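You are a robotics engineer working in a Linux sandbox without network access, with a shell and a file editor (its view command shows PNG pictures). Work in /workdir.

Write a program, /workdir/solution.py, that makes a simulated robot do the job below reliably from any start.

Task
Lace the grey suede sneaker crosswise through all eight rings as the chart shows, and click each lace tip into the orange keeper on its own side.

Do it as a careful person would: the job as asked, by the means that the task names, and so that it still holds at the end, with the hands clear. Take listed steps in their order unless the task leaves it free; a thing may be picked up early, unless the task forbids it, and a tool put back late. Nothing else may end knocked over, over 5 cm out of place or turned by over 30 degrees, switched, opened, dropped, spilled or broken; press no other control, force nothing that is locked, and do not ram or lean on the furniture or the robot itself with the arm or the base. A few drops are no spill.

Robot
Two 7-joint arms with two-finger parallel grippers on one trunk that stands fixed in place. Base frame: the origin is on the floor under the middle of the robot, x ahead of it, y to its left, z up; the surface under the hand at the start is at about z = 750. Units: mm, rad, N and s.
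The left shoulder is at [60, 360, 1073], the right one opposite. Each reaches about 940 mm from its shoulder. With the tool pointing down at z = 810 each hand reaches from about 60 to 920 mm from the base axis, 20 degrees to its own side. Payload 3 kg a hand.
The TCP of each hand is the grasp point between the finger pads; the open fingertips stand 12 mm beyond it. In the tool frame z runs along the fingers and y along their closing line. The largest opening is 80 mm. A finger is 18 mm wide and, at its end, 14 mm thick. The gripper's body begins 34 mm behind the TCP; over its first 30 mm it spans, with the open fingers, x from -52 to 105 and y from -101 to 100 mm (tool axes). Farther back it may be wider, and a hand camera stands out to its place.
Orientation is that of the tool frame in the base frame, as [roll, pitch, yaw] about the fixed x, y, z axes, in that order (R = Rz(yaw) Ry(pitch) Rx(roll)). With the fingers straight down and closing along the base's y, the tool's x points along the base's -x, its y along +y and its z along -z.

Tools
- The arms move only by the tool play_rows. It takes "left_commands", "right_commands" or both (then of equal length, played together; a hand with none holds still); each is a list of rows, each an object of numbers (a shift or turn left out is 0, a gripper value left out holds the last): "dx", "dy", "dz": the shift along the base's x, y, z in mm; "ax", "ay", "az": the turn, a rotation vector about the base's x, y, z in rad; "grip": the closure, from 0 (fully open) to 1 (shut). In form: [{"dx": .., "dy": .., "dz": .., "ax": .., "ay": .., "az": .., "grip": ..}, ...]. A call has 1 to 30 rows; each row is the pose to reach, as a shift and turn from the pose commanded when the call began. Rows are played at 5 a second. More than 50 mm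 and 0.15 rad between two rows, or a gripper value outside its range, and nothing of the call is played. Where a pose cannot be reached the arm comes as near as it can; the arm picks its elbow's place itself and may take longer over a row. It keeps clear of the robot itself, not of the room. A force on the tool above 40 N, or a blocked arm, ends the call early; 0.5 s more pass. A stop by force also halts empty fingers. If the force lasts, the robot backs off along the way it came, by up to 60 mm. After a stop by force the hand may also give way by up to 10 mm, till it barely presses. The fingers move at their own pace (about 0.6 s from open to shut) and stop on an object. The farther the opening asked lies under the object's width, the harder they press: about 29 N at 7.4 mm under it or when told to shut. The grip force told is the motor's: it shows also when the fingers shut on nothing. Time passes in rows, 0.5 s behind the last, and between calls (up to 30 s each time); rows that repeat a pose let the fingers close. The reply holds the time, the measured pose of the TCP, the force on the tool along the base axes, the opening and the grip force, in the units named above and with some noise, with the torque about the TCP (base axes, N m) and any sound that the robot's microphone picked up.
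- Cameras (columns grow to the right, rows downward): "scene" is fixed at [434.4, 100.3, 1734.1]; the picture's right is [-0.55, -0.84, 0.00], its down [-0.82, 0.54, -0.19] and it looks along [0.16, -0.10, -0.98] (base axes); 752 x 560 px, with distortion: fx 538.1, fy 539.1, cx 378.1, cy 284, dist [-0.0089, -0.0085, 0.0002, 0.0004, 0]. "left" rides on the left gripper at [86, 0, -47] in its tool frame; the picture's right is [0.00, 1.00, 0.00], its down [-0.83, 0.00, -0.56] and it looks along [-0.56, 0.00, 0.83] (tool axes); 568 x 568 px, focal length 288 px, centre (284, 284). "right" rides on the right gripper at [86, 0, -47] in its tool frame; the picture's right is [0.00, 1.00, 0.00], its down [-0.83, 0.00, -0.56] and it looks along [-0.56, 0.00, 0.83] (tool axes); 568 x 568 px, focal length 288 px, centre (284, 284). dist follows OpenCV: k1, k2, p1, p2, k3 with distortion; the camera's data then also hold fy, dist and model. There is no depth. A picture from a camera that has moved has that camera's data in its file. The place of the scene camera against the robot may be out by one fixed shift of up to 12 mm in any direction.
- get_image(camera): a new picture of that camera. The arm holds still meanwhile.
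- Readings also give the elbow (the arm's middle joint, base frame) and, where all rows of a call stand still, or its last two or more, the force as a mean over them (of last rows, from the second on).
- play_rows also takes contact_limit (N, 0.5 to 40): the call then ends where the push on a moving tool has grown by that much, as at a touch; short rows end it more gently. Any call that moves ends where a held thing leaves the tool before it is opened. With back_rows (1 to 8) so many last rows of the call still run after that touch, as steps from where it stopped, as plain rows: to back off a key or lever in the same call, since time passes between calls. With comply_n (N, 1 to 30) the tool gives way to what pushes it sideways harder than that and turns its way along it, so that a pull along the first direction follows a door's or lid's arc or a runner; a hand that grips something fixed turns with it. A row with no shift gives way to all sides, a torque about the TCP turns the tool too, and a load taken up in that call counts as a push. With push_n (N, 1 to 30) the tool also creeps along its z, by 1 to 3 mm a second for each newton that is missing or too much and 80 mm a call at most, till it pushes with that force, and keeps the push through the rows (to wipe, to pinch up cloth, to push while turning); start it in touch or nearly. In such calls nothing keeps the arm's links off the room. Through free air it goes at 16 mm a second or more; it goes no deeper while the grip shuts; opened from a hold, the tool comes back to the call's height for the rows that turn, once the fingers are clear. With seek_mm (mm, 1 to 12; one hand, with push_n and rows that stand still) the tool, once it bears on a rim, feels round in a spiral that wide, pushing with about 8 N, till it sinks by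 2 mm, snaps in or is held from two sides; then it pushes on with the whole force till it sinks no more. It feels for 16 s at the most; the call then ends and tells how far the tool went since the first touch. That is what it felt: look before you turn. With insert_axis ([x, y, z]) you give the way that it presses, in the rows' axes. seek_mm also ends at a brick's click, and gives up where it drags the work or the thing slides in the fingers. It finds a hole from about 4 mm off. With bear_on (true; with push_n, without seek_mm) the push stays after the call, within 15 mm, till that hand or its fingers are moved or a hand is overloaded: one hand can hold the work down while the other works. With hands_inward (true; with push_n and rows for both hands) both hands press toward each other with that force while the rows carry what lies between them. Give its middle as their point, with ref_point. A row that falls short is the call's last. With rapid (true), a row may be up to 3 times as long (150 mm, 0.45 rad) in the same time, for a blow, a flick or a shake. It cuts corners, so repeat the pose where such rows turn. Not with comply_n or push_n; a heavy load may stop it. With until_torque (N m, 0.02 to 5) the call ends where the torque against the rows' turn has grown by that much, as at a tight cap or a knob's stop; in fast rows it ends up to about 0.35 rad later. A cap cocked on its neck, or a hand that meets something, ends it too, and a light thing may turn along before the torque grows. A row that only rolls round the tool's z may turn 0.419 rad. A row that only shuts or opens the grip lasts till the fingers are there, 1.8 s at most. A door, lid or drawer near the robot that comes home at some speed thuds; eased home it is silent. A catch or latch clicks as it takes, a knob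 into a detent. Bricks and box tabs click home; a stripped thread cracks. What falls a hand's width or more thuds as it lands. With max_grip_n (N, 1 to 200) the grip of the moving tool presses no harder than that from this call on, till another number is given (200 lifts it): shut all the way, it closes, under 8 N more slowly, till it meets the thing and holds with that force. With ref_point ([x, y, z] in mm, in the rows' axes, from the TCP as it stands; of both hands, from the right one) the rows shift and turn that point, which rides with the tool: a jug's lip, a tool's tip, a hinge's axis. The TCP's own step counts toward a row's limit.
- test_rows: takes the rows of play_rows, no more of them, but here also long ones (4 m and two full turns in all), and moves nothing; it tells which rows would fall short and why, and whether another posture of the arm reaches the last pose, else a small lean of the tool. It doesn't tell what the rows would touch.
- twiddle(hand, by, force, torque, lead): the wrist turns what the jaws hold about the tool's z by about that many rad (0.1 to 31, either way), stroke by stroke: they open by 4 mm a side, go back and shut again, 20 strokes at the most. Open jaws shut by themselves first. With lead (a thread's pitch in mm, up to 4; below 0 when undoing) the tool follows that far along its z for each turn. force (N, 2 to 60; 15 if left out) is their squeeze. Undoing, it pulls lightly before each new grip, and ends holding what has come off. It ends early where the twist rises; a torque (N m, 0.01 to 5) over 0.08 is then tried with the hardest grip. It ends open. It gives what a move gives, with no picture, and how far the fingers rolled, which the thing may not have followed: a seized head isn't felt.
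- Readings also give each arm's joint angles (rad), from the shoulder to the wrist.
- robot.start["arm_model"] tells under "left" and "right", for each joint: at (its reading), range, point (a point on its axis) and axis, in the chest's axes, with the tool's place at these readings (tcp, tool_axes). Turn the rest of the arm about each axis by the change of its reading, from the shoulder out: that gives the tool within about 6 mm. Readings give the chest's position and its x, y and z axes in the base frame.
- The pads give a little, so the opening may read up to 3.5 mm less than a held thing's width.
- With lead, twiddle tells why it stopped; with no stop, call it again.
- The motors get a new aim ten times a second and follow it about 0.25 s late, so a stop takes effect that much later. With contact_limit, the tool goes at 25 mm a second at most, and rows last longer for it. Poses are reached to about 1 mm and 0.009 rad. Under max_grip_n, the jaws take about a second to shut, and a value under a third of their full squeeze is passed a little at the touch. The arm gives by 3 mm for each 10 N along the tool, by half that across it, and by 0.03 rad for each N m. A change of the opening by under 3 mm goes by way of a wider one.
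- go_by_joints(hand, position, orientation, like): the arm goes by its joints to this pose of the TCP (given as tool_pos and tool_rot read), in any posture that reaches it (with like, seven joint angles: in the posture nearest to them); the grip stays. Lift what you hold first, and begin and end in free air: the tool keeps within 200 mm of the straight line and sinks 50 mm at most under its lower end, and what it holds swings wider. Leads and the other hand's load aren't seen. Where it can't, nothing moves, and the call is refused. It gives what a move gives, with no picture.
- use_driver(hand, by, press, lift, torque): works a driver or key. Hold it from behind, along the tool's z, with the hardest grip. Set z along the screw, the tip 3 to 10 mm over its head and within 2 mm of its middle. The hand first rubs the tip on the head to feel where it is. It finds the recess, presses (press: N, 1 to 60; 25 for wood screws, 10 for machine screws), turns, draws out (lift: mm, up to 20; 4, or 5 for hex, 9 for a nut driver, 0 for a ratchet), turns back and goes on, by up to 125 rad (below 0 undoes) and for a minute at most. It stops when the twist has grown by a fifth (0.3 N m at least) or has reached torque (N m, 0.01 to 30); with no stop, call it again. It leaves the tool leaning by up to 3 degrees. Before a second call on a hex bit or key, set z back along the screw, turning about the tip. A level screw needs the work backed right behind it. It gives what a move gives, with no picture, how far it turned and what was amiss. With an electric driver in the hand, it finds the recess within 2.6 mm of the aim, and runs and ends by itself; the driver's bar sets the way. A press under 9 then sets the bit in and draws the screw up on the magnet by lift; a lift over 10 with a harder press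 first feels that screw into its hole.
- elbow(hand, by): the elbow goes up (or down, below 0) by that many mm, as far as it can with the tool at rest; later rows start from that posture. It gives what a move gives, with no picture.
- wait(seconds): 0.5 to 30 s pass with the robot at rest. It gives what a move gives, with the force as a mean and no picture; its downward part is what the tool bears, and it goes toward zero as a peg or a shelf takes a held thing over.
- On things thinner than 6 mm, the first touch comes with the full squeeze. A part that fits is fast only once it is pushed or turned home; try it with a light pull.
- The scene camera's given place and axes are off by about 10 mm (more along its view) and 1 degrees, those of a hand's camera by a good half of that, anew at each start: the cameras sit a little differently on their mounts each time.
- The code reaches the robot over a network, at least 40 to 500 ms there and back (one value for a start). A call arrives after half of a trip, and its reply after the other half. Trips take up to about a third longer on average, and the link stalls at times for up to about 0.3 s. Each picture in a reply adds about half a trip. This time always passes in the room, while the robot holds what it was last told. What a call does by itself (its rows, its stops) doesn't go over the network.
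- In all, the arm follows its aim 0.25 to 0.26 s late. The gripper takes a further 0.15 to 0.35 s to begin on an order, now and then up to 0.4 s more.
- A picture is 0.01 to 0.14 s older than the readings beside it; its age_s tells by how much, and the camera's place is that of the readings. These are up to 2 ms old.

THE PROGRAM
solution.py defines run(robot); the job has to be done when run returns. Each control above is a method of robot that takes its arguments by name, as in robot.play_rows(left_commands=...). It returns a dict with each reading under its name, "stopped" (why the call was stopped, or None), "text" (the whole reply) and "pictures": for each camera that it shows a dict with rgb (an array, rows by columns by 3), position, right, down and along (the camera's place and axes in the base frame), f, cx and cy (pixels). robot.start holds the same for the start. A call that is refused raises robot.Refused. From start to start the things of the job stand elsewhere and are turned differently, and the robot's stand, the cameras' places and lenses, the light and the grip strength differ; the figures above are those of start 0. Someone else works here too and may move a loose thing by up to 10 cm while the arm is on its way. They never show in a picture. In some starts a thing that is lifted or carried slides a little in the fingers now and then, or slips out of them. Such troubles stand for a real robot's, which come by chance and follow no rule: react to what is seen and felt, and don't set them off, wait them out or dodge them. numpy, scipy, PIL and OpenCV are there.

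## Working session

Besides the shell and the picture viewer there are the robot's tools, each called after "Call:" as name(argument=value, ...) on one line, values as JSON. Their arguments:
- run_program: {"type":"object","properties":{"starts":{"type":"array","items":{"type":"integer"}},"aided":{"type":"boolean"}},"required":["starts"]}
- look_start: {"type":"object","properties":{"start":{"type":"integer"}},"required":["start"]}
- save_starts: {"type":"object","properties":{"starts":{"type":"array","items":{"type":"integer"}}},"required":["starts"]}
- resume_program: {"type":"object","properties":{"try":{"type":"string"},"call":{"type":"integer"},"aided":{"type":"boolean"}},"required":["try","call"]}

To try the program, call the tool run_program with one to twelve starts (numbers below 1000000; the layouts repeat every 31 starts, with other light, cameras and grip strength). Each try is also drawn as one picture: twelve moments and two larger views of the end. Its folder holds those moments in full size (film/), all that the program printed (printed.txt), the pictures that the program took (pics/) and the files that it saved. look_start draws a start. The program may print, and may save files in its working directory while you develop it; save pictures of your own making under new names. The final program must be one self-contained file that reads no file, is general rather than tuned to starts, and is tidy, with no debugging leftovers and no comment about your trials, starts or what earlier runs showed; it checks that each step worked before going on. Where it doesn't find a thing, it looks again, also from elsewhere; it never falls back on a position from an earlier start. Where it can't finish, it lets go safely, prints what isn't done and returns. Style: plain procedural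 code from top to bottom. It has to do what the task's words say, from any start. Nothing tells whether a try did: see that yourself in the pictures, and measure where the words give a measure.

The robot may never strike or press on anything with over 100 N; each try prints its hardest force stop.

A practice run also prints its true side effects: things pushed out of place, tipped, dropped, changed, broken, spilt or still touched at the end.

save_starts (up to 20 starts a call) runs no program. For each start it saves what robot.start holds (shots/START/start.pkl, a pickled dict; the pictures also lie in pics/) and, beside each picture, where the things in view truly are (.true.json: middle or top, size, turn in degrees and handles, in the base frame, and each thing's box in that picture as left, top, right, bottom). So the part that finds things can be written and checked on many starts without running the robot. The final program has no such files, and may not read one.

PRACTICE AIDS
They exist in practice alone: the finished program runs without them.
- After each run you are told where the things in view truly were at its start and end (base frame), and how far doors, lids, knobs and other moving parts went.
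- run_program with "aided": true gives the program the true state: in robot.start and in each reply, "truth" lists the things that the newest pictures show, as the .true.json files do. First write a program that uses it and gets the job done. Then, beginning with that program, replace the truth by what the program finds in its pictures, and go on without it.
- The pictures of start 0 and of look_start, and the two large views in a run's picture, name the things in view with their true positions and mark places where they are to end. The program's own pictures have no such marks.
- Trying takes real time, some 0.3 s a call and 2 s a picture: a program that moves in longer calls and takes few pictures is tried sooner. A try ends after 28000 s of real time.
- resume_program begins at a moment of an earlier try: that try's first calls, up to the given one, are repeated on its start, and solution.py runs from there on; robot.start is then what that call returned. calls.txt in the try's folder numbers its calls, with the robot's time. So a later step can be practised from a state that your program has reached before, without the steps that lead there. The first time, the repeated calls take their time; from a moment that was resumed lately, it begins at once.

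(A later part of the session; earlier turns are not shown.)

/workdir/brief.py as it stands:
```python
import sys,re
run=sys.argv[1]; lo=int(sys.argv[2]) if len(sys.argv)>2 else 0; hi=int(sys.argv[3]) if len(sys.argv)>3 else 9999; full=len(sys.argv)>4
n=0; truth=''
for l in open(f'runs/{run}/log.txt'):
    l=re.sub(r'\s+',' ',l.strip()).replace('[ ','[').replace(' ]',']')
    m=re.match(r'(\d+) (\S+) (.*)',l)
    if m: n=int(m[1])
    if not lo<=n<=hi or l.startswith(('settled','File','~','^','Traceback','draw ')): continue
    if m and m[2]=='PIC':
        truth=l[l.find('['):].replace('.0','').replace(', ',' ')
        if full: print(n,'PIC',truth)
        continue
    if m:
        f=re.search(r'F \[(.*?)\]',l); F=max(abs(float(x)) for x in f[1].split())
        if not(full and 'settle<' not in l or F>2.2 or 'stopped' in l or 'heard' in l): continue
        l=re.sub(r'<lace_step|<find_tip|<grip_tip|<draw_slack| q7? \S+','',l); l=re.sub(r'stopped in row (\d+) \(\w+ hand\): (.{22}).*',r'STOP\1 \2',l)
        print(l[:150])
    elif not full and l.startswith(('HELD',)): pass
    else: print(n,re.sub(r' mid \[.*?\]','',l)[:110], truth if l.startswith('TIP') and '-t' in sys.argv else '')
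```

```bash
cd /workdir && python3 brief.py 032_start81 486 521 f | cut -c1-150; echo; python3 brief.py 032_start68 493 520 f | cut -c1-150
```

```text
486 t941 pinch p [-59.2 -190.4 27.4] az 78 F [0.7 -0.8 0.] w 21.5 g 0.1
488 t944 lower_fingers<pinch p [-61.5 -195.9 15.1] az 78 F [0.3 0.1 0.2] w 21.5 g 0.0
489 t945 set_opening<pinch p [-61.5 -195.9 15.3] az 78 F [-0.2 0.1 1.3] w 10.5 g 0.1
490 t946 lower_fingers<pinch p [-61.4 -194.9 14.2] az 78 F [0.6 0.1 1.6] w 10.5 g 0.1 STOP3 the force on the tool 
491 t948 lower_fingers<pinch p [-61.3 -194.9 14.2] az 78 F [0.3 0.4 0.] w 10.5 g 0.0
492 t950 pinch p [-61.4 -194.9 14.1] az 78 F [0.2 0.7 0.1] w 4.7 g 8.2
493 t951 pinch p [-61.4 -194.9 14.2] az 78 F [-0.1 -0.6 0.1] w 4.3 g 19.6
493 HELD [-24.5 0. 15.] [-97. -0. 24.] 
494 t958 draw_slack p [-62.2 -189.6 159.1] az 78 F [-0.5 0.3 1.2] w 4.3 g 19.7
495 t964 draw_slack p [-61.3 -152.5 302.8] az 78 F [-0.4 -0.6 1.] w 4.3 g 19.6
496 t969 draw_slack p [-63.8 -129.5 392.6] az 78 F [-0.1 0.5 -0.1] w 4.3 g 19.7
497 t972 draw_slack p [-64. -128.1 414.8] az 78 F [-0.5 0.3 -0.6] w 4.3 g 19.7 STOP14 the force on the tool 
497 DRAWN 4 len 317 
498 t975 click_in p [-43.8 -120.7 249.4] az 98 F [0.4 -0.6 -0.2] w 4.3 g 19.7
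499 t977 survey_shoe<click_in p [-13.3 -64.2 235.6] az 98 F [0.1 -0.6 -0.7] w 4.3 g 19.8
500 PIC [([-244 247 3] 90) ([-13 -64 224] 78)]
500 shoe [1.6 -0.1 0.] 1.6 
501 t981 click_in p [-0.2 -21.8 177.3] az 99 F [-0.1 0.3 1.1] w 4.3 g 20.1
502 t983 press_home<click_in p [2.3 -20.4 156.4] az 97 F [0.3 0.6 -0.4] w 4.3 g 19.9
505 t988 press_home<click_in p [1. -21.8 145.1] az 98 F [0. 0.5 -0.8] w 4.3 g 19.9
506 t989 press_home<click_in p [2.2 -21.6 141.3] az 99 F [-0.1 -0.5 0.] w 4.3 g 20.5
507 t990 press_home<click_in p [1.8 -22.1 140.9] az 97 F [1.9 -1.7 0.5] w 4.3 g 19.7
508 t992 press_home<click_in p [1.5 -22.2 138.8] az 99 F [3.1 -0.7 0.1] w 4.3 g 19.9
509 t993 press_home<click_in p [1.5 -21.9 138.1] az 98 F [3.6 -2.2 0.6] w 4.3 g 20.3
510 t994 press_home<click_in p [1.8 -21.8 136.7] az 98 F [2.9 -2.9 6.2] w 4.3 g 20.2
511 t996 click_in p [0.8 -20.2 155.7] az 97 F [-0.9 -0.3 0.2] w 4.3 g 20.1
512 t997 press_home<click_in p [1.2 -19.3 157.] az 99 F [-0.2 0.9 0.] w 4.3 g 20.1
514 t1001 press_home<click_in p [0.2 -19.5 145.7] az 98 F [-0.3 0.4 3.] w 4.3 g 20.3
515 t1003 press_home<click_in p [1.3 -19. 145.6] az 98 F [-0.3 0.6 2.5] w 4.3 g 20.0 STOP5 the force on the tool 
516 t1004 press_home<click_in p [1.4 -18.9 145.7] az 100 F [0.3 0.5 1.4] w 4.3 g 20.1 STOP6 the force on the tool 
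517 t1006 press_home<click_in p [1.5 -18.9 145.6] az 99 F [-0. 0.2 2.2] w 4.3 g 19.5 STOP5 the force on the tool 
518 t1008 press_home<click_in p [1.6 -18.8 145.7] az 99 F [0.4 -0.3 2.3] w 4.3 g 19.9 STOP5 the force on the tool 
519 t1010 press_home<click_in p [1.1 -18.7 145.7] az 98 F [-0.5 0.2 1.4] w 4.3 g 20.1 STOP6 the force on the tool 
520 t1011 click_in p [1. -17.5 156.9] az 98 F [0.1 1. 0.1] w 4.3 g 19.8
521 t1012 press_home<click_in p [1.5 -23.8 156.9] az 98 F [0. 0.5 0.1] w 4.3 g 20.0

493 t1052 pinch p [-56.1 -191. 26.8] az 78 F [-1. -0.8 0.4] w 22.2 g 0.2
495 t1056 lower_fingers<pinch p [-58.5 -191.7 16.1] az 78 F [0.3 -1.1 0.] w 22.2 g 0.0
496 t1057 lower_fingers<pinch p [-58.6 -190.8 16.2] az 78 F [0.2 -0.6 0.2] w 22.2 g 0.0
497 t1059 lower_fingers<pinch p [-58.3 -191.5 15.] az 78 F [0.4 0.1 -0.6] w 22.2 g 0.1
498 t1060 set_opening<pinch p [-58.3 -191.5 15.1] az 78 F [-0.4 0.8 -0.1] w 11.4 g 0.0
499 t1062 lower_fingers<pinch p [-58.2 -191.8 14.] az 78 F [0.2 -0.9 2.6] w 11.0 g 0.5
500 t1063 lower_fingers<pinch p [-58.2 -191.8 14.] az 78 F [0.9 -1.1 1.6] w 11.0 g 0.2
501 t1065 pinch p [-58.1 -191.9 14.] az 78 F [-1.5 0.9 4.] w 4.6 g 7.5
502 t1067 pinch p [-58. -191.9 14.] az 78 F [-0.4 -0.7 4.4] w 4.3 g 22.7
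502 HELD [-24.2 -0. 16.2] [-97. -0. 23.] 
503 t1074 draw_slack p [-58. -187.4 158.7] az 78 F [1.2 0.7 -0.7] w 4.3 g 22.4
504 t1080 draw_slack p [-60.4 -151.6 303.2] az 78 F [0.3 -1. -0.3] w 4.3 g 22.9
505 t1085 draw_slack p [-59.5 -129.3 394.6] az 78 F [0.5 0.1 1.] w 4.3 g 22.9
506 t1090 draw_slack p [-59.3 -128.2 427.8] az 78 F [0.2 0.5 -2.6] w 4.3 g 23.4 STOP20 the force on the tool 
506 DRAWN 4 len 327 
507 t1093 click_in p [-45.9 -120.9 250.7] az 62 F [-0.3 -0.3 -0.2] w 4.3 g 22.8
508 t1095 survey_shoe<click_in p [-43.2 -59. 235.5] az 62 F [-0.4 0.9 -1.4] w 4.3 g 22.3
509 PIC [([-50 238 3] 90) ([-43 -59 224] 79)]
509 shoe [1.5 0.1 0.] 1.5 
510 t1100 click_in p [-4.4 -21.8 177.5] az 61 F [-0.4 0.6 0.4] w 4.3 g 22.9
511 t1102 press_home<click_in p [-4.9 -21.9 154.8] az 63 F [0.7 -0.8 -0.3] w 4.3 g 23.0
513 t1106 press_home<click_in p [-4. -21.8 147.1] az 62 F [0.3 -0.1 0.2] w 4.3 g 22.7
514 t1108 press_home<click_in p [-5.7 -21.3 140.6] az 61 F [-1.9 0.6 -0.5] w 4.3 g 23.1
515 t1110 press_home<click_in p [-5.6 -21.4 140.9] az 62 F [-4.6 2.2 0.5] w 4.3 g 23.4
516 t1111 press_home<click_in p [-5. -21.9 139.4] az 62 F [-8.3 2.7 1.4] w 4.3 g 23.0
517 t1113 press_home<click_in p [-5. -21.8 137.4] az 62 F [-6.3 2.8 2.2] w 4.3 g 23.3
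518 t1114 press_home<click_in p [-4.9 -21.9 136.4] az 62 F [-8.6 2.6 5.] w 4.3 g 23.0
519 t1116 click_in p [-2.3 -23.2 156.1] az 63 F [0.6 -0.4 0.3] w 4.3 g 23.1
520 t1117 press_home<click_in p [-3.4 -20.4 155.8] az 63 F [0.5 0.1 -0.1] w 4.3 g 22.8
```

```bash
cd /workdir && wc -l p1.py p2.py p3.py && cat p1.py
```

```text
  502 p1.py
  776 p2.py
  132 p3.py
 1410 total
"""Lace the sneaker criss-cross and click both lace tips into the keeper.

One arm does the work. All planning is in the shoe's frame: its origin lies on the table under
the middle of the keeper, with axes toward the heel, to the left of that, and up. Lengths are mm.
"""
import itertools
import re
from types import SimpleNamespace

import cv2
import numpy as np
from scipy import ndimage
from scipy.optimize import least_squares
from scipy.spatial.transform import Rotation

HEEL, LEFT, UP = np.eye(3)
FINGERS_DOWN = np.diag([1.0, -1.0, -1.0])

# The sneaker and its lace.
TABLE_HEIGHT = 750.0
TABLE_COLOUR = np.array([0.81, 1.0, 0.865], np.float32)
KEEPER = np.array([0.0, 0.0, 125.0])
HOLE_OFFSET, HOLE_DEPTH = 13.0, 10.0
ROWS = np.array([[-126.0, 28.0, 66.0],  # where the lace leaves the toe bar, then the four rings
                 [-103.2, 28.0, 80.7], [-77.1, 28.0, 90.5], [-51.1, 28.0, 99.1], [-25.1, 28.0, 105.4]])
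OUTLINE_ALONG = (-197, -182, -155, -126, -103, -50, -20, 0, 55, 92, 110)
OUTLINE_HALF_WIDTH = (1, 35, 48, 54, 56, 53, 47, 46, 46, 36, 1)
OUTLINE_TOP = (20, 40, 54, 68, 78, 96, 105, 108, 110, 116, 116)
TIP_LENGTH, TIP_RADIUS = 36.0, 2.5
END_LENGTH, ROW_LENGTH = 598.0, 68.0
SIDE_NAMES = {1: "left", -1: "right"}

# The robot.
PAD_HALF, FINGER_END, FINGER_THICKNESS = 9.0, 12.5, 14.0
CAMERA_MOUNT = np.array([86.0, 0.0, -47.0])
FLANGE_BACK, WRIST_OFFSET, WRIST_REACH = 207.0, 88.0, 705.0
TRAVEL_HEIGHT = 165.0
KEEPER_LEAN = 12.0
RING_DIP = 0.25
MOST_STEPS, MOST_MISHAPS = 90, 14


class Trouble(Exception):
    """A step did not go as planned."""


# ---------------------------------------------------------------- geometry

def unit(vector):
    return np.asarray(vector, float) / np.linalg.norm(vector)


def level(vector):
    return unit([vector[0], vector[1], 1e-9] * np.array([1, 1, 0]) + [1e-9, 0, 0])


def about(axis, degrees):
    return Rotation.from_rotvec(unit(axis) * np.radians(degrees)).as_matrix()


def hand_axes(ahead, fingers=-UP):
    """Tool axes with x along `ahead` and the fingers as nearly along `fingers` as that allows."""
    x = unit(ahead)
    z = unit(fingers - x * np.dot(fingers, x))
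    return np.column_stack([x, np.cross(z, x), z])


def row_point(row, side):
    return ROWS[row] * [1, side, 1]


def hole_point(side):
    return KEEPER + side * HOLE_OFFSET * LEFT


def make_tip(nose, axis):
    axis = unit(axis)
    return SimpleNamespace(nose=nose, axis=axis, middle=nose - TIP_LENGTH / 2 * axis, rear=nose - TIP_LENGTH * axis)


def grid(*ranges):
    return np.array(list(itertools.product(*ranges)), float)


def shoe_height(points):
    along, across = points[..., 0], np.abs(points[..., 1])
    half = np.interp(along, OUTLINE_ALONG, OUTLINE_HALF_WIDTH, left=1e-3, right=1e-3)
    height = np.interp(along, OUTLINE_ALONG, OUTLINE_TOP) * np.clip(1 - (across / half) ** 4, 0, 1) ** 0.4
    for u, v, z in ROWS[1:]:
        height = np.where((abs(along - u) < 9) & (abs(across - v) < 3), z + 9, height)
    return np.where((abs(along) < 10) & (across < 24), KEEPER[2], height)


BODY = np.vstack([grid((-8, 0, 8), range(-100, 101, 5), (-34,)),
                  grid((-18, 18), range(-90, 91, 5), (-34,)),
                  grid((-26, 26), range(-100, 101, 5), (-46,)),
                  grid((-52, -42), range(-20, 21, 5), (-48, -85)),
                  grid((45, 60, 75, 90, 105), range(-20, 21, 5), (-40,)),
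                  grid((105,), range(-20, 21, 5), (-75,))])


def body_room(position, axes, margin):
    """The least height of the hand's body over the table and the shoe, were it out by `margin` to a side."""
    points = position + BODY @ axes.T
    return np.min([points[:, 2] - shoe_height(points + shift) for shift in (margin * LEFT, -margin * LEFT)])


def body_is_clear(position, axes, margin=1.0):
    """Whether the hand's body stays off the table, the shoe and the chart behind the heel."""
    points = position + BODY @ axes.T
    return body_room(position, axes, margin) > margin / 2 and np.all(points[:, 0] + 0.6 * abs(points[:, 1]) < 200)


# ---------------------------------------------------------------- moving the arm

def pose(job):
    position = np.array(job.reading[job.hand + "_tool_pos"], float)
    axes = Rotation.from_euler("xyz", job.reading[job.hand + "_tool_rot"]).as_matrix()
    return job.axes.T @ (position - job.origin), job.axes.T @ axes


def shoulder(job):
    return job.axes.T @ (job.shoulder - job.origin)


def lean_and_yaw(job, position, axes):
    """Split an orientation into its lean and its yaw, and tell how far the wrist is from its stops.

    The last joint cannot turn all the way round, so yaw is counted from the middle of its gap.
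    """
    lean = np.cross(-UP, axes[:, 2])
    lean *= np.arctan2(np.linalg.norm(lean), -axes[2, 2]) / max(np.linalg.norm(lean), 1e-9)
    ahead = Rotation.from_rotvec(-lean).apply(axes[:, 0])
    outward = position - shoulder(job)
    gap = np.arctan2(outward[1], outward[0]) + np.radians(-45 if job.hand == "left" else 52)
    turned = (np.arctan2(ahead[1], ahead[0]) - gap) % (2 * np.pi)
    return lean, gap + turned, np.degrees(min(turned, 2 * np.pi - turned))


def wrist_distance(job, position, axes):
    flange = position - FLANGE_BACK * axes[:, 2] - shoulder(job)
    along = flange @ axes[:, 2]
    return np.hypot(along, np.linalg.norm(flange - along * axes[:, 2]) - WRIST_OFFSET)


def in_reach(job, position, axes):
    return wrist_distance(job, position, axes) < WRIST_REACH and lean_and_yaw(job, position, axes)[2] > 20


def brought_in_reach(job, position, axes):
    while wrist_distance(job, position, axes) > WRIST_REACH:
        position = position + 5 * level(shoulder(job) - position)
    return position


def easy_axes(job, position, ahead, margin):
    """The hand pointing down, its camera as nearly toward `ahead` as keeps the last joint off its stops."""
    choices = [hand_axes(about(UP, turn) @ level(ahead)) for turn in sorted(range(-90, 91, 10), key=abs)]
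    return next(axes for axes in choices if lean_and_yaw(job, position, axes)[2] > margin)


def listen(job, reading):
    job.heard += " ".join(re.findall(r"^heard:(.*)", reading["text"], re.MULTILINE))
    return reading


def heard_click(job):
    return bool(re.search("snap|click", job.heard))


def play(job, rows, **options):
    job.reading = listen(job, job.robot.play_rows(**{job.hand + "_commands": rows}, **options))
    return job.reading["stopped"]


def jaw_width(job):
    return job.reading[job.hand + "_grip_width"]


def holds_tip(job):
    return 2.6 < jaw_width(job) < 6


def holds_lace(job):
    return 0.7 < jaw_width(job) < 16


def set_opening(job, width):
    play(job, [{"grip": 1 - width / 80}])


def plan_path(job, stops, step):
    position, axes = pose(job)
    path = []
    for target, target_axes in stops:
        lean, yaw, _ = lean_and_yaw(job, position, axes)
        target_lean, target_yaw, _ = lean_and_yaw(job, target, target_axes)
        turn = abs(target_yaw - yaw) + np.linalg.norm(target_lean - lean)
        count = int(np.ceil(max(np.linalg.norm(target - position) / step, turn / 0.125, 1)))
        for t in np.arange(1, count + 1) / count:
            tilted = Rotation.from_rotvec(lean + t * (target_lean - lean)).as_matrix()
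            turned = about(UP, np.degrees(yaw + t * (target_yaw - yaw)))
            path.append((position + t * (target - position), tilted @ turned @ FINGERS_DOWN))
        position, axes = target, target_axes
    return path + path[-1:]


def travel(job, *stops, step=35.0, opening=None, may_stop=False, **options):
    """Move through the given (position, axes) poses; returns whether a touch ended the move early."""
    path = plan_path(job, stops, step)
    while path:
        position, axes = pose(job)
        rows, reached, last = [], [0], np.zeros(6)
        while reached[-1] < len(path) and len(rows) < 30:
            target, target_axes = path[reached[-1]]
            row = np.r_[job.axes @ (target - position), job.axes @ Rotation.from_matrix(target_axes @ axes.T).as_rotvec()]
            if rows and np.linalg.norm(row[3:]) > 2.6:
                break
            parts = np.ceil(max(np.linalg.norm((row - last)[:3]) / 48, np.linalg.norm((row - last)[3:]) / 0.145, 1))
            last = last + (row - last) / parts
            rows.append(dict(zip(("dx", "dy", "dz", "ax", "ay", "az"), map(float, last))))
            reached.append(reached[-1] + int(parts == 1))
        if opening is not None:
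            rows[0]["grip"], opening = 1 - opening / 80, None
        stopped = play(job, rows, **options) or ""
        if job.held is not None and not holds_tip(job):
            raise Trouble("the tip slipped out of the fingers")
        if "left the tool" in stopped:
            played = re.search(r"row (\d+)", stopped)
            path = path[reached[min(int(played.group(1)), len(rows)) if played else 1]:]
        elif stopped and may_stop:
            return True
        elif stopped:
            raise Trouble(f"the arm was stopped: {stopped}")
        elif np.linalg.norm(pose(job)[0] - position - job.axes.T @ last[:3]) > 25:
            raise Trouble("a pose was out of reach")
        else:
            path = path[reached[-1]:]
    return False


def settle(job, position, axes, point=np.zeros(3), tolerance=0.9):
    """Repeat a pose until the given point of the tool is where it should be."""
    for _ in range(4):
        now, now_axes = pose(job)
        miss = np.linalg.norm(now + now_axes @ point - position - axes @ point)
        if miss < tolerance or miss < 3 and np.linalg.norm(job.reading[job.hand + "_force"]) > 3:
            break
        travel(job, (position, axes))
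    if miss > 3:
        raise Trouble("the arm does not reach its pose")


def hop(job, position, axes, opening=None, height=None):
    """Go to a pose by way of a height at which the hand clears the shoe."""
    height = height or job.travel_height
    now, now_axes = pose(job)
    stops = [(position, axes)]
    if position[2] < height:
        stops.insert(0, (brought_in_reach(job, np.r_[position[:2], height], axes), axes))
    if now[2] < height - 10:
        stops.insert(0, (brought_in_reach(job, np.r_[now[:2], height], now_axes), now_axes))
    travel(job, *stops, opening=opening)


def unwind_shoulder(job):
    """Where the first and third joints have wound against each other, they cost reach: turn them back, well above the shoe."""
    angles = job.reading[job.hand + "_joint angles"]
    if min(abs(angles[0]), abs(angles[2])) > 0.9 and angles[0] * angles[2] < 0:
        place = np.array([-60.0, 0.0, 340.0])
        hop(job, place, hand_axes(level(shoulder(job) - place)))
        job.reading = job.robot.go_by_joints(hand=job.hand, position=list(job.reading[job.hand + "_tool_pos"]),
                                             orientation=list(job.reading[job.hand + "_tool_rot"]), like=[0.3, 0.4, 0, 1.6, 0, 1.2, 0])


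# ---------------------------------------------------------------- pictures

def white_balance(picture):
    """The gains that take out a camera's colour cast; the greenest wide patch in its picture is the table."""
    colours = cv2.GaussianBlur(picture["rgb"].astype(np.float32), (0, 0), 3) + 1
    red, green, blue = colours.transpose(2, 0, 1)
    greenness = np.where(green > 25, green / np.sqrt(red * blue), 0)
    table = abs(greenness - np.percentile(greenness, 95)) < 0.05
    return TABLE_COLOUR / np.median(colours[table] / green[table, None], axis=0)


def as_view(job, reading, camera):
    picture = reading["pictures"][camera]
    axes = job.axes.T @ np.column_stack([picture["right"], picture["down"], picture["along"]])
    red, green, blue = cv2.GaussianBlur(picture["rgb"] * job.gains[camera], (0, 0), 0.6).transpose(2, 0, 1)
    return SimpleNamespace(red=red, green=green, blue=blue, axes=axes,
                           position=job.axes.T @ (np.array(picture["position"], float) - job.origin),
                           focal=np.array([picture["f"], picture.get("fy", picture["f"])], float),
                           centre=np.array([picture["cx"], picture["cy"]], float) - 0.5)


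def remounted(view, mount):
    """The view as seen from where the hand camera truly sits: a shift and a turn in its own axes."""
    axes = view.axes @ Rotation.from_rotvec(mount[3:]).as_matrix()
    return SimpleNamespace(**{**vars(view), "position": view.position + view.axes @ mount[:3], "axes": axes})


def look(job):
    return remounted(as_view(job, listen(job, job.robot.get_image(camera=job.hand)), job.hand), job.mount)


def project(view, points):
    seen = (np.asarray(points, float) - view.position) @ view.axes
    return seen[..., :2] / np.maximum(seen[..., 2:], 1e-3) * view.focal + view.centre


def pixels_per_mm(view, point):
    return view.focal[0] / max((point - view.position) @ view.axes[:, 2], 20.0)


def ray(view, pixel):
    return unit(view.axes @ np.r_[(pixel - view.centre) / view.focal, 1.0])


def at_height(view, pixel, height):
    direction = ray(view, pixel)
    return view.position + direction * (height - view.position[2]) / min(direction[2], -1e-3)


def sample(view, image, points, outside=0.0):
    pixels = project(view, points)
    return ndimage.map_coordinates(image.astype(np.float32), [pixels[..., 1], pixels[..., 0]], order=1, cval=outside)


def orange_mask(view):
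    return (view.red > 1.55 * view.green) & (view.red > 2 * view.blue) & (view.green > 0.9 * view.blue) & (view.red > 45)


def table_mask(view):
    return (view.green > 1.08 * view.red + 1) & (view.green > 0.93 * view.blue) & (view.green > 18)


def brass_mask(view, yellow=0.27):
    return (view.red - view.blue > yellow * view.red + 3) & (view.green > 0.68 * view.red) & (view.green < 1.2 * view.red)


# ---------------------------------------------------------------- finding the shoe

def move_frame(job, shift, degrees):
    turn = about(UP, degrees)
    job.origin, job.axes = job.origin + job.axes @ shift, job.axes @ turn
    for end in job.ends.values():
        end.tip = make_tip(turn.T @ (end.tip.nose - shift), turn.T @ end.tip.axis)


def spot_shoe(view):
    """Rough place and direction of the shoe: an orange block with the shoe's colours around it."""
    orange, table = orange_mask(view), table_mask(view)
    if table.mean() < 0.03:
        return None
    dark = (np.maximum(view.red, view.green) < 0.75 * np.median(view.green[table])) & ~table
    wood = (view.red > 1.1 * view.green) & (view.green > 1.1 * view.blue) & ~orange
    tongue = grid(range(-114, -24, 6), range(-24, 25, 6), (0,))
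    tongue[:, 2] = 103 + 0.3 * tongue[:, 0]
    parts = [(dark, tongue), (dark, grid(range(-186, -162, 6), range(-18, 19, 6), (42,))),
             (wood, grid(range(36, 76, 6), range(-10, 11, 5), (75,))),
             (table, grid(range(-194, 107, 15), (-125, -105, 105, 125), (0,))),
             (~table, grid(range(-164, -43, 8), (-44, 44), (25,)))]
    angles = np.arange(-180, 180, 2)
    turns = np.array([about(UP, angle).T for angle in angles])
    count, _, stats, centres = cv2.connectedComponentsWithStats(orange.astype(np.uint8))
    best, best_score = None, 0.68
    for i in range(1, count):
        keeper = at_height(view, centres[i], KEEPER[2] - 4)
        if 450 < stats[i, 4] / pixels_per_mm(view, keeper) ** 2 < 5000:
            foot = keeper * [1, 1, 0]
            scores = np.mean([sample(view, mask, foot + points @ turns).mean(1) for mask, points in parts], axis=0)
            if scores.max() > best_score:
                best, best_score = (foot, angles[scores.argmax()]), scores.max()
    return best


def keeper_holes(view):
    """Pixels of the keeper's two holes, from right to left, or None."""
    count, labels, stats, centres = cv2.connectedComponentsWithStats(orange_mask(view).astype(np.uint8))
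    scale = pixels_per_mm(view, KEEPER)
    redness = view.red - (view.green + view.blue) / 2
    for i in range(1, count):
        if not 400 < stats[i, 4] / scale ** 2 < 6000:
            continue
        if np.linalg.norm(at_height(view, centres[i], KEEPER[2]) - KEEPER) > 130:
            continue
        gaps, gap_count = ndimage.label(ndimage.binary_fill_holes(labels == i) & (labels != i))
        holes = []
        for gap in (gaps == j + 1 for j in range(gap_count)):
            if 15 < gap.sum() / scale ** 2 < 110 and redness[gap].min() < 0.3 * np.median(redness[labels == i]):
                near = ndimage.binary_dilation(gap, np.ones((5, 5)))
                orange = np.median(redness[ndimage.binary_dilation(near, np.ones((3, 3))) & ~near])
                weight = np.clip((0.8 * orange - redness) / (0.6 * orange), 0, 1) * near
                holes.append(np.array(ndimage.center_of_mass(weight)[::-1]))
        holes.sort(key=lambda pixel: at_height(view, pixel, KEEPER[2])[1])
        if len(holes) == 2:
            span = np.linalg.norm(at_height(view, holes[1], KEEPER[2]) - at_height(view, holes[0], KEEPER[2]))
            if abs(span - 2 * HOLE_OFFSET) < 5:
                return np.array(holes)
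    return None


def last_hole(view, side):
    """Pixel of the one hole still open, or None: a dark or shining dot with orange most of the way round, as lace may cross it."""
    orange, scale = orange_mask(view), pixels_per_mm(view, KEEPER)
    if not orange.any():
        return None
    circle = np.array([5.5 * about(UP, angle) @ HEEL for angle in range(0, 360, 15)])
    outside = grid((-6, 0, 6), (side * 24,), (0,))
    dark = np.maximum(view.red, view.green) < 0.45 * np.median(view.red[orange])
    for mask, least, most in ((dark, 8, 40), (~orange, 27, 70)):
        _, _, stats, centres = cv2.connectedComponentsWithStats(mask.astype(np.uint8), connectivity=4)
        for i in np.flatnonzero((stats[:, 4] > least * scale ** 2) & (stats[:, 4] < most * scale ** 2)):
            place = at_height(view, centres[i], KEEPER[2])
            ringed = sample(view, orange, place + circle).mean() > 0.6 and sample(view, orange, place + outside).mean() < 0.3
            if ringed and np.linalg.norm(place - KEEPER) < 130:
                return centres[i:i + 1]
    return None


def view_keeper(job, yaw=0, pitch=0, roll=0, back=130, aside=0, above=230):
    """Look down at the keeper, with the camera on the robot's side of the hand when yaw is 0."""
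    upright = hand_axes(about(UP, yaw) @ level(shoulder(job)))
    axes = upright @ about([0, 1, 0], -pitch) @ about([1, 0, 0], roll)
    camera = KEEPER + upright @ [back, aside, -above]
    hop(job, brought_in_reach(job, camera - axes @ CAMERA_MOUNT, axes), axes, opening=80)
    return look(job)


def fit_keeper(sightings, height_spread):
    """Shift and turn of the keeper, and of the camera on its mount, that explain the holes seen; and the worst miss in pixels."""
    def misfit(x):
        holes = KEEPER + x[:3] + np.outer([-HOLE_OFFSET, HOLE_OFFSET], about(UP, x[3]) @ LEFT)
        errors = [(project(remounted(view, x[4:]), holes) - pixels).ravel() for view, pixels in sightings]
        return np.r_[np.concatenate(errors), 0.15 * np.r_[x[4:7] / 5, x[7:] / 0.01, x[2] / height_spread]]
    fit = least_squares(misfit, np.zeros(10), x_scale="jac")
    return fit.x, np.abs(fit.fun[:-7]).max()


def find_shoe(job):
    """Put the frame roughly on the shoe, from the hand camera or else from the scene camera."""
    for back, aside, above in ((150, 0, 260), (200, 120, 330), (200, -120, 330)):
        found = spot_shoe(view_keeper(job, back=back, aside=aside, above=above))
        if found:
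            return move_frame(job, *found)
    park(job, job.hand)
    found = spot_shoe(as_view(job, job.robot.get_image(camera="scene"), "scene"))
    if not found:
        raise Trouble("the sneaker is not to be seen")
    return move_frame(job, *found)


def calibrate(job):
    """Measure the keeper's holes from all round: that gives the shoe's frame and the camera's mount."""
    way = 1 if job.hand == "left" else -1
    stations = [(0, 25, 0, 110, 0, 120), (65 * way, 0, 20 * way, 70, -40 * way, 140), (65 * way, 0, 0, 70, 0, 130),
                (0, 0, 0, 130, 0, 210), (-65 * way, 0, -20 * way, 70, 40 * way, 140), (-65 * way, 0, 0, 70, 0, 130),
                (-110 * way, 0, 0, 70, 0, 140)]
    for _ in range(3):
        job.mount = np.zeros(6)
        find_shoe(job)
        views = [view_keeper(job, *station) for station in stations]
        sightings = [(view, pixels) for view in views if (pixels := keeper_holes(view)) is not None]
        if len(sightings) >= 6:
            fit, worst = fit_keeper(sightings, height_spread=5)
            if abs(fit[2]) < 2.5:
                # The pictures bear out the given height of the table, which is the finer measure.
                fit, worst = fit_keeper(sightings, height_spread=0.1)
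            if worst < 1.5:
                job.mount = fit[4:]
                return move_frame(job, fit[:3], fit[3])
    raise Trouble("the keeper could not be measured")


def park(job, hand):
    """Draw an arm back beside its shoulder, clear of the table and of the other arm."""
    arm = SimpleNamespace(**{**vars(job), "hand": hand, "shoulder": shoulder_place(job.robot, hand)})
    place = arm.shoulder + [270, 160 if hand == "left" else -160, 80]
    hop(arm, job.axes.T @ (place - job.origin), job.axes.T @ hand_axes([-1, 0, 0]), height=300)
    job.reading = arm.reading


def shoulder_place(robot, hand):
    chest = np.array(robot.start["chest position"], float)
    return chest + np.array(robot.start["arm_model"][hand]["point"][0]) @ np.array(robot.start["chest axes"])


def choose_arm(job):
    """Find the shoe in the scene picture, choose the arm for it and draw the other one back."""
    found = spot_shoe(as_view(job, job.robot.start, "scene"))
    if not found:
        park(job, "left")
        park(job, "right")
        found = spot_shoe(as_view(job, job.robot.get_image(camera="scene"), "scene"))
    if not found:
        raise Trouble("the sneaker is not to be seen")
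    move_frame(job, *found)
    left, right = (np.linalg.norm((shoulder_place(job.robot, hand) - job.origin)[:2]) for hand in ("left", "right"))
    job.hand = "left" if left < max(815, right) else "right"
    job.shoulder = shoulder_place(job.robot, job.hand)
    park(job, "right" if job.hand == "left" else "left")
```

```bash
cd /workdir && cat p3.py
```

```text
# ---------------------------------------------------------------- the job

def free_tip(job, end, seen):
    """Bring a tip that lies badly onto the open table, by the tip itself or, after misses, by its lace."""
    on_shoe = end.drawn and end.tip.middle[2] > 15
    ways = [haul_lace] if not seen else [haul_lace, shift_tip] if (end.misses + 2 * on_shoe) % 3 == 2 else [shift_tip, haul_lace]
    if not any(way(job, end) for way in ways):
        end.misses = 0
        raise Trouble("a lace tip lies where the hand cannot take it" if seen else "a lace tip is not to be seen")


def next_step(job, end):
    """Look at this end's tip and do the next thing that its place calls for."""
    unwind_shoulder(job)
    tip = find_tip(job, end)
    if tip is None:
        return free_tip(job, end, seen=False)
    if end.entered and lies_in_ring(tip, end.rings + 1, -end.side):
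        return draw_out(job, end)
    if end.entered and -end.side * tip.rear[1] > ROWS[0, 1]:
        count_ring(end, 1)
    end.entered = False
    upright = is_due_for_keeper(job, end)
    grasp = plan_rear_grasp(job, tip, upright) if end.misses < 2 else None
    if grasp is None:
        return free_tip(job, end, seen=True)
    if end.rings == 4 and not upright:
        parking = free_spot(job, end, row_point(4, end.side), free_length(end) - 60, in_hand(tip, *grasp[:2]), upright=True)
    grip_tip(job, end, *grasp)
    if end.drawn:
        position, axes = pose(job)
        travel(job, (brought_in_reach(job, np.r_[position[:2], 150.0], axes), axes), step=12)
    else:
        # The first end's long first loop would fall on the other end, so part of it waits for the next ring.
        draw_slack(job, end, spare=140.0 if end.home == 1 and end.rings == 1 else 0.0)
        end.drawn = True
    if end.rings == 4 and upright:
        click_in(job, end)
    elif end.rings == 4:
        lay_down(job, end, parking, run_in=60)
    elif upright:
        lay_down(job, end, free_spot(job, end, row_point(end.rings, end.side), resting_distance(end), job.held))
    else:
        put_through(job, end)


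def let_go(job, end):
    """After a mishap: lay down a tip that is still held, or note where it has fallen, and rise clear."""
    job.reading = listen(job, job.robot.wait(seconds=1))
    if job.held is not None and holds_tip(job):
        try:
            spot = free_spot(job, end, row_point(end.rings, end.side), resting_distance(end), job.held, is_laced(end))
            lay_down(job, end, spot, run_in=70)
        except (Trouble, job.robot.Refused) as trouble:
            print(f"The tip could not be laid down: {trouble}.")
    if job.held is not None:
        release(job, end, 14)
        if not end.entered:
            below = np.r_[end.tip.middle[:2], shoe_height(end.tip.middle) + TIP_RADIUS]
            end.tip = make_tip(below + TIP_LENGTH / 2 * level(end.tip.axis), level(end.tip.axis))
    set_opening(job, 14)
    position, axes = pose(job)
    travel(job, (brought_in_reach(job, position - 30 * axes[:, 2], axes), axes), step=8, may_stop=True)


def unfinished_end(job):
    """The left end is laced first; then the right end is laced and clicked in, and the left one last."""
    left, right = job.ends[1], job.ends[-1]
    return left if not is_laced(left) else right if not right.clicked else left if not left.clicked else None


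def loose_end(side):
    """An end of the lace before any ring; its tip is first looked for on the table beside the toe."""
    beside_toe = make_tip(np.array([ROWS[0, 0] - TIP_LENGTH, side * 130, TIP_RADIUS]), -HEEL)
    return SimpleNamespace(home=side, side=side, tip=beside_toe, rings=0, entered=False, drawn=True, clicked=False, misses=0)


def lace_shoe(job):
    mishaps = 0
    for _ in range(MOST_STEPS):
        end = unfinished_end(job)
        if end is None or mishaps > MOST_MISHAPS:
            break
        try:
            next_step(job, end)
            if unfinished_end(job) is None:
                check_keeper(job)
        except (Trouble, job.robot.Refused) as trouble:
            print(f"Trying again: {trouble}.")
            mishaps += 1
            try:
                let_go(job, end)
                if unfinished_end(job):
                    measure_shoe(job)
            except (Trouble, job.robot.Refused) as trouble:
                print(f"While recovering: {trouble}.")


def withdraw(job):
    """Open the fingers and take the hand clear of the shoe and the lace."""
    job.held = None
    try:
        set_opening(job, 14)
        park(job, job.hand)
    except (Trouble, job.robot.Refused) as trouble:
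        print(f"The arm could not be drawn back: {trouble}.")


def report(job):
    if not job.ends:
        print("Not done: the lacing was not begun.")
    for side, end in job.ends.items():
        if not end.clicked:
            print(f"Not done: the {SIDE_NAMES[side]} end is through {end.rings} of its 4 rings, and its tip is not in the keeper.")


def run(robot):
    job = SimpleNamespace(robot=robot, reading=robot.start, hand="left", shoulder=shoulder_place(robot, "left"),
                          origin=TABLE_HEIGHT * UP, axes=np.eye(3), mount=np.zeros(6), held=None, ends={},
                          heard="", travel_height=TRAVEL_HEIGHT,
                          gains={camera: white_balance(picture) for camera, picture in robot.start["pictures"].items()})
    try:
        choose_arm(job)
        calibrate(job)
        job.ends = {side: loose_end(side) for side in SIDE_NAMES}
        lace_shoe(job)
    except (Trouble, robot.Refused) as trouble:
        print(f"Giving up: {trouble}.")
    withdraw(job)
    report(job)
```

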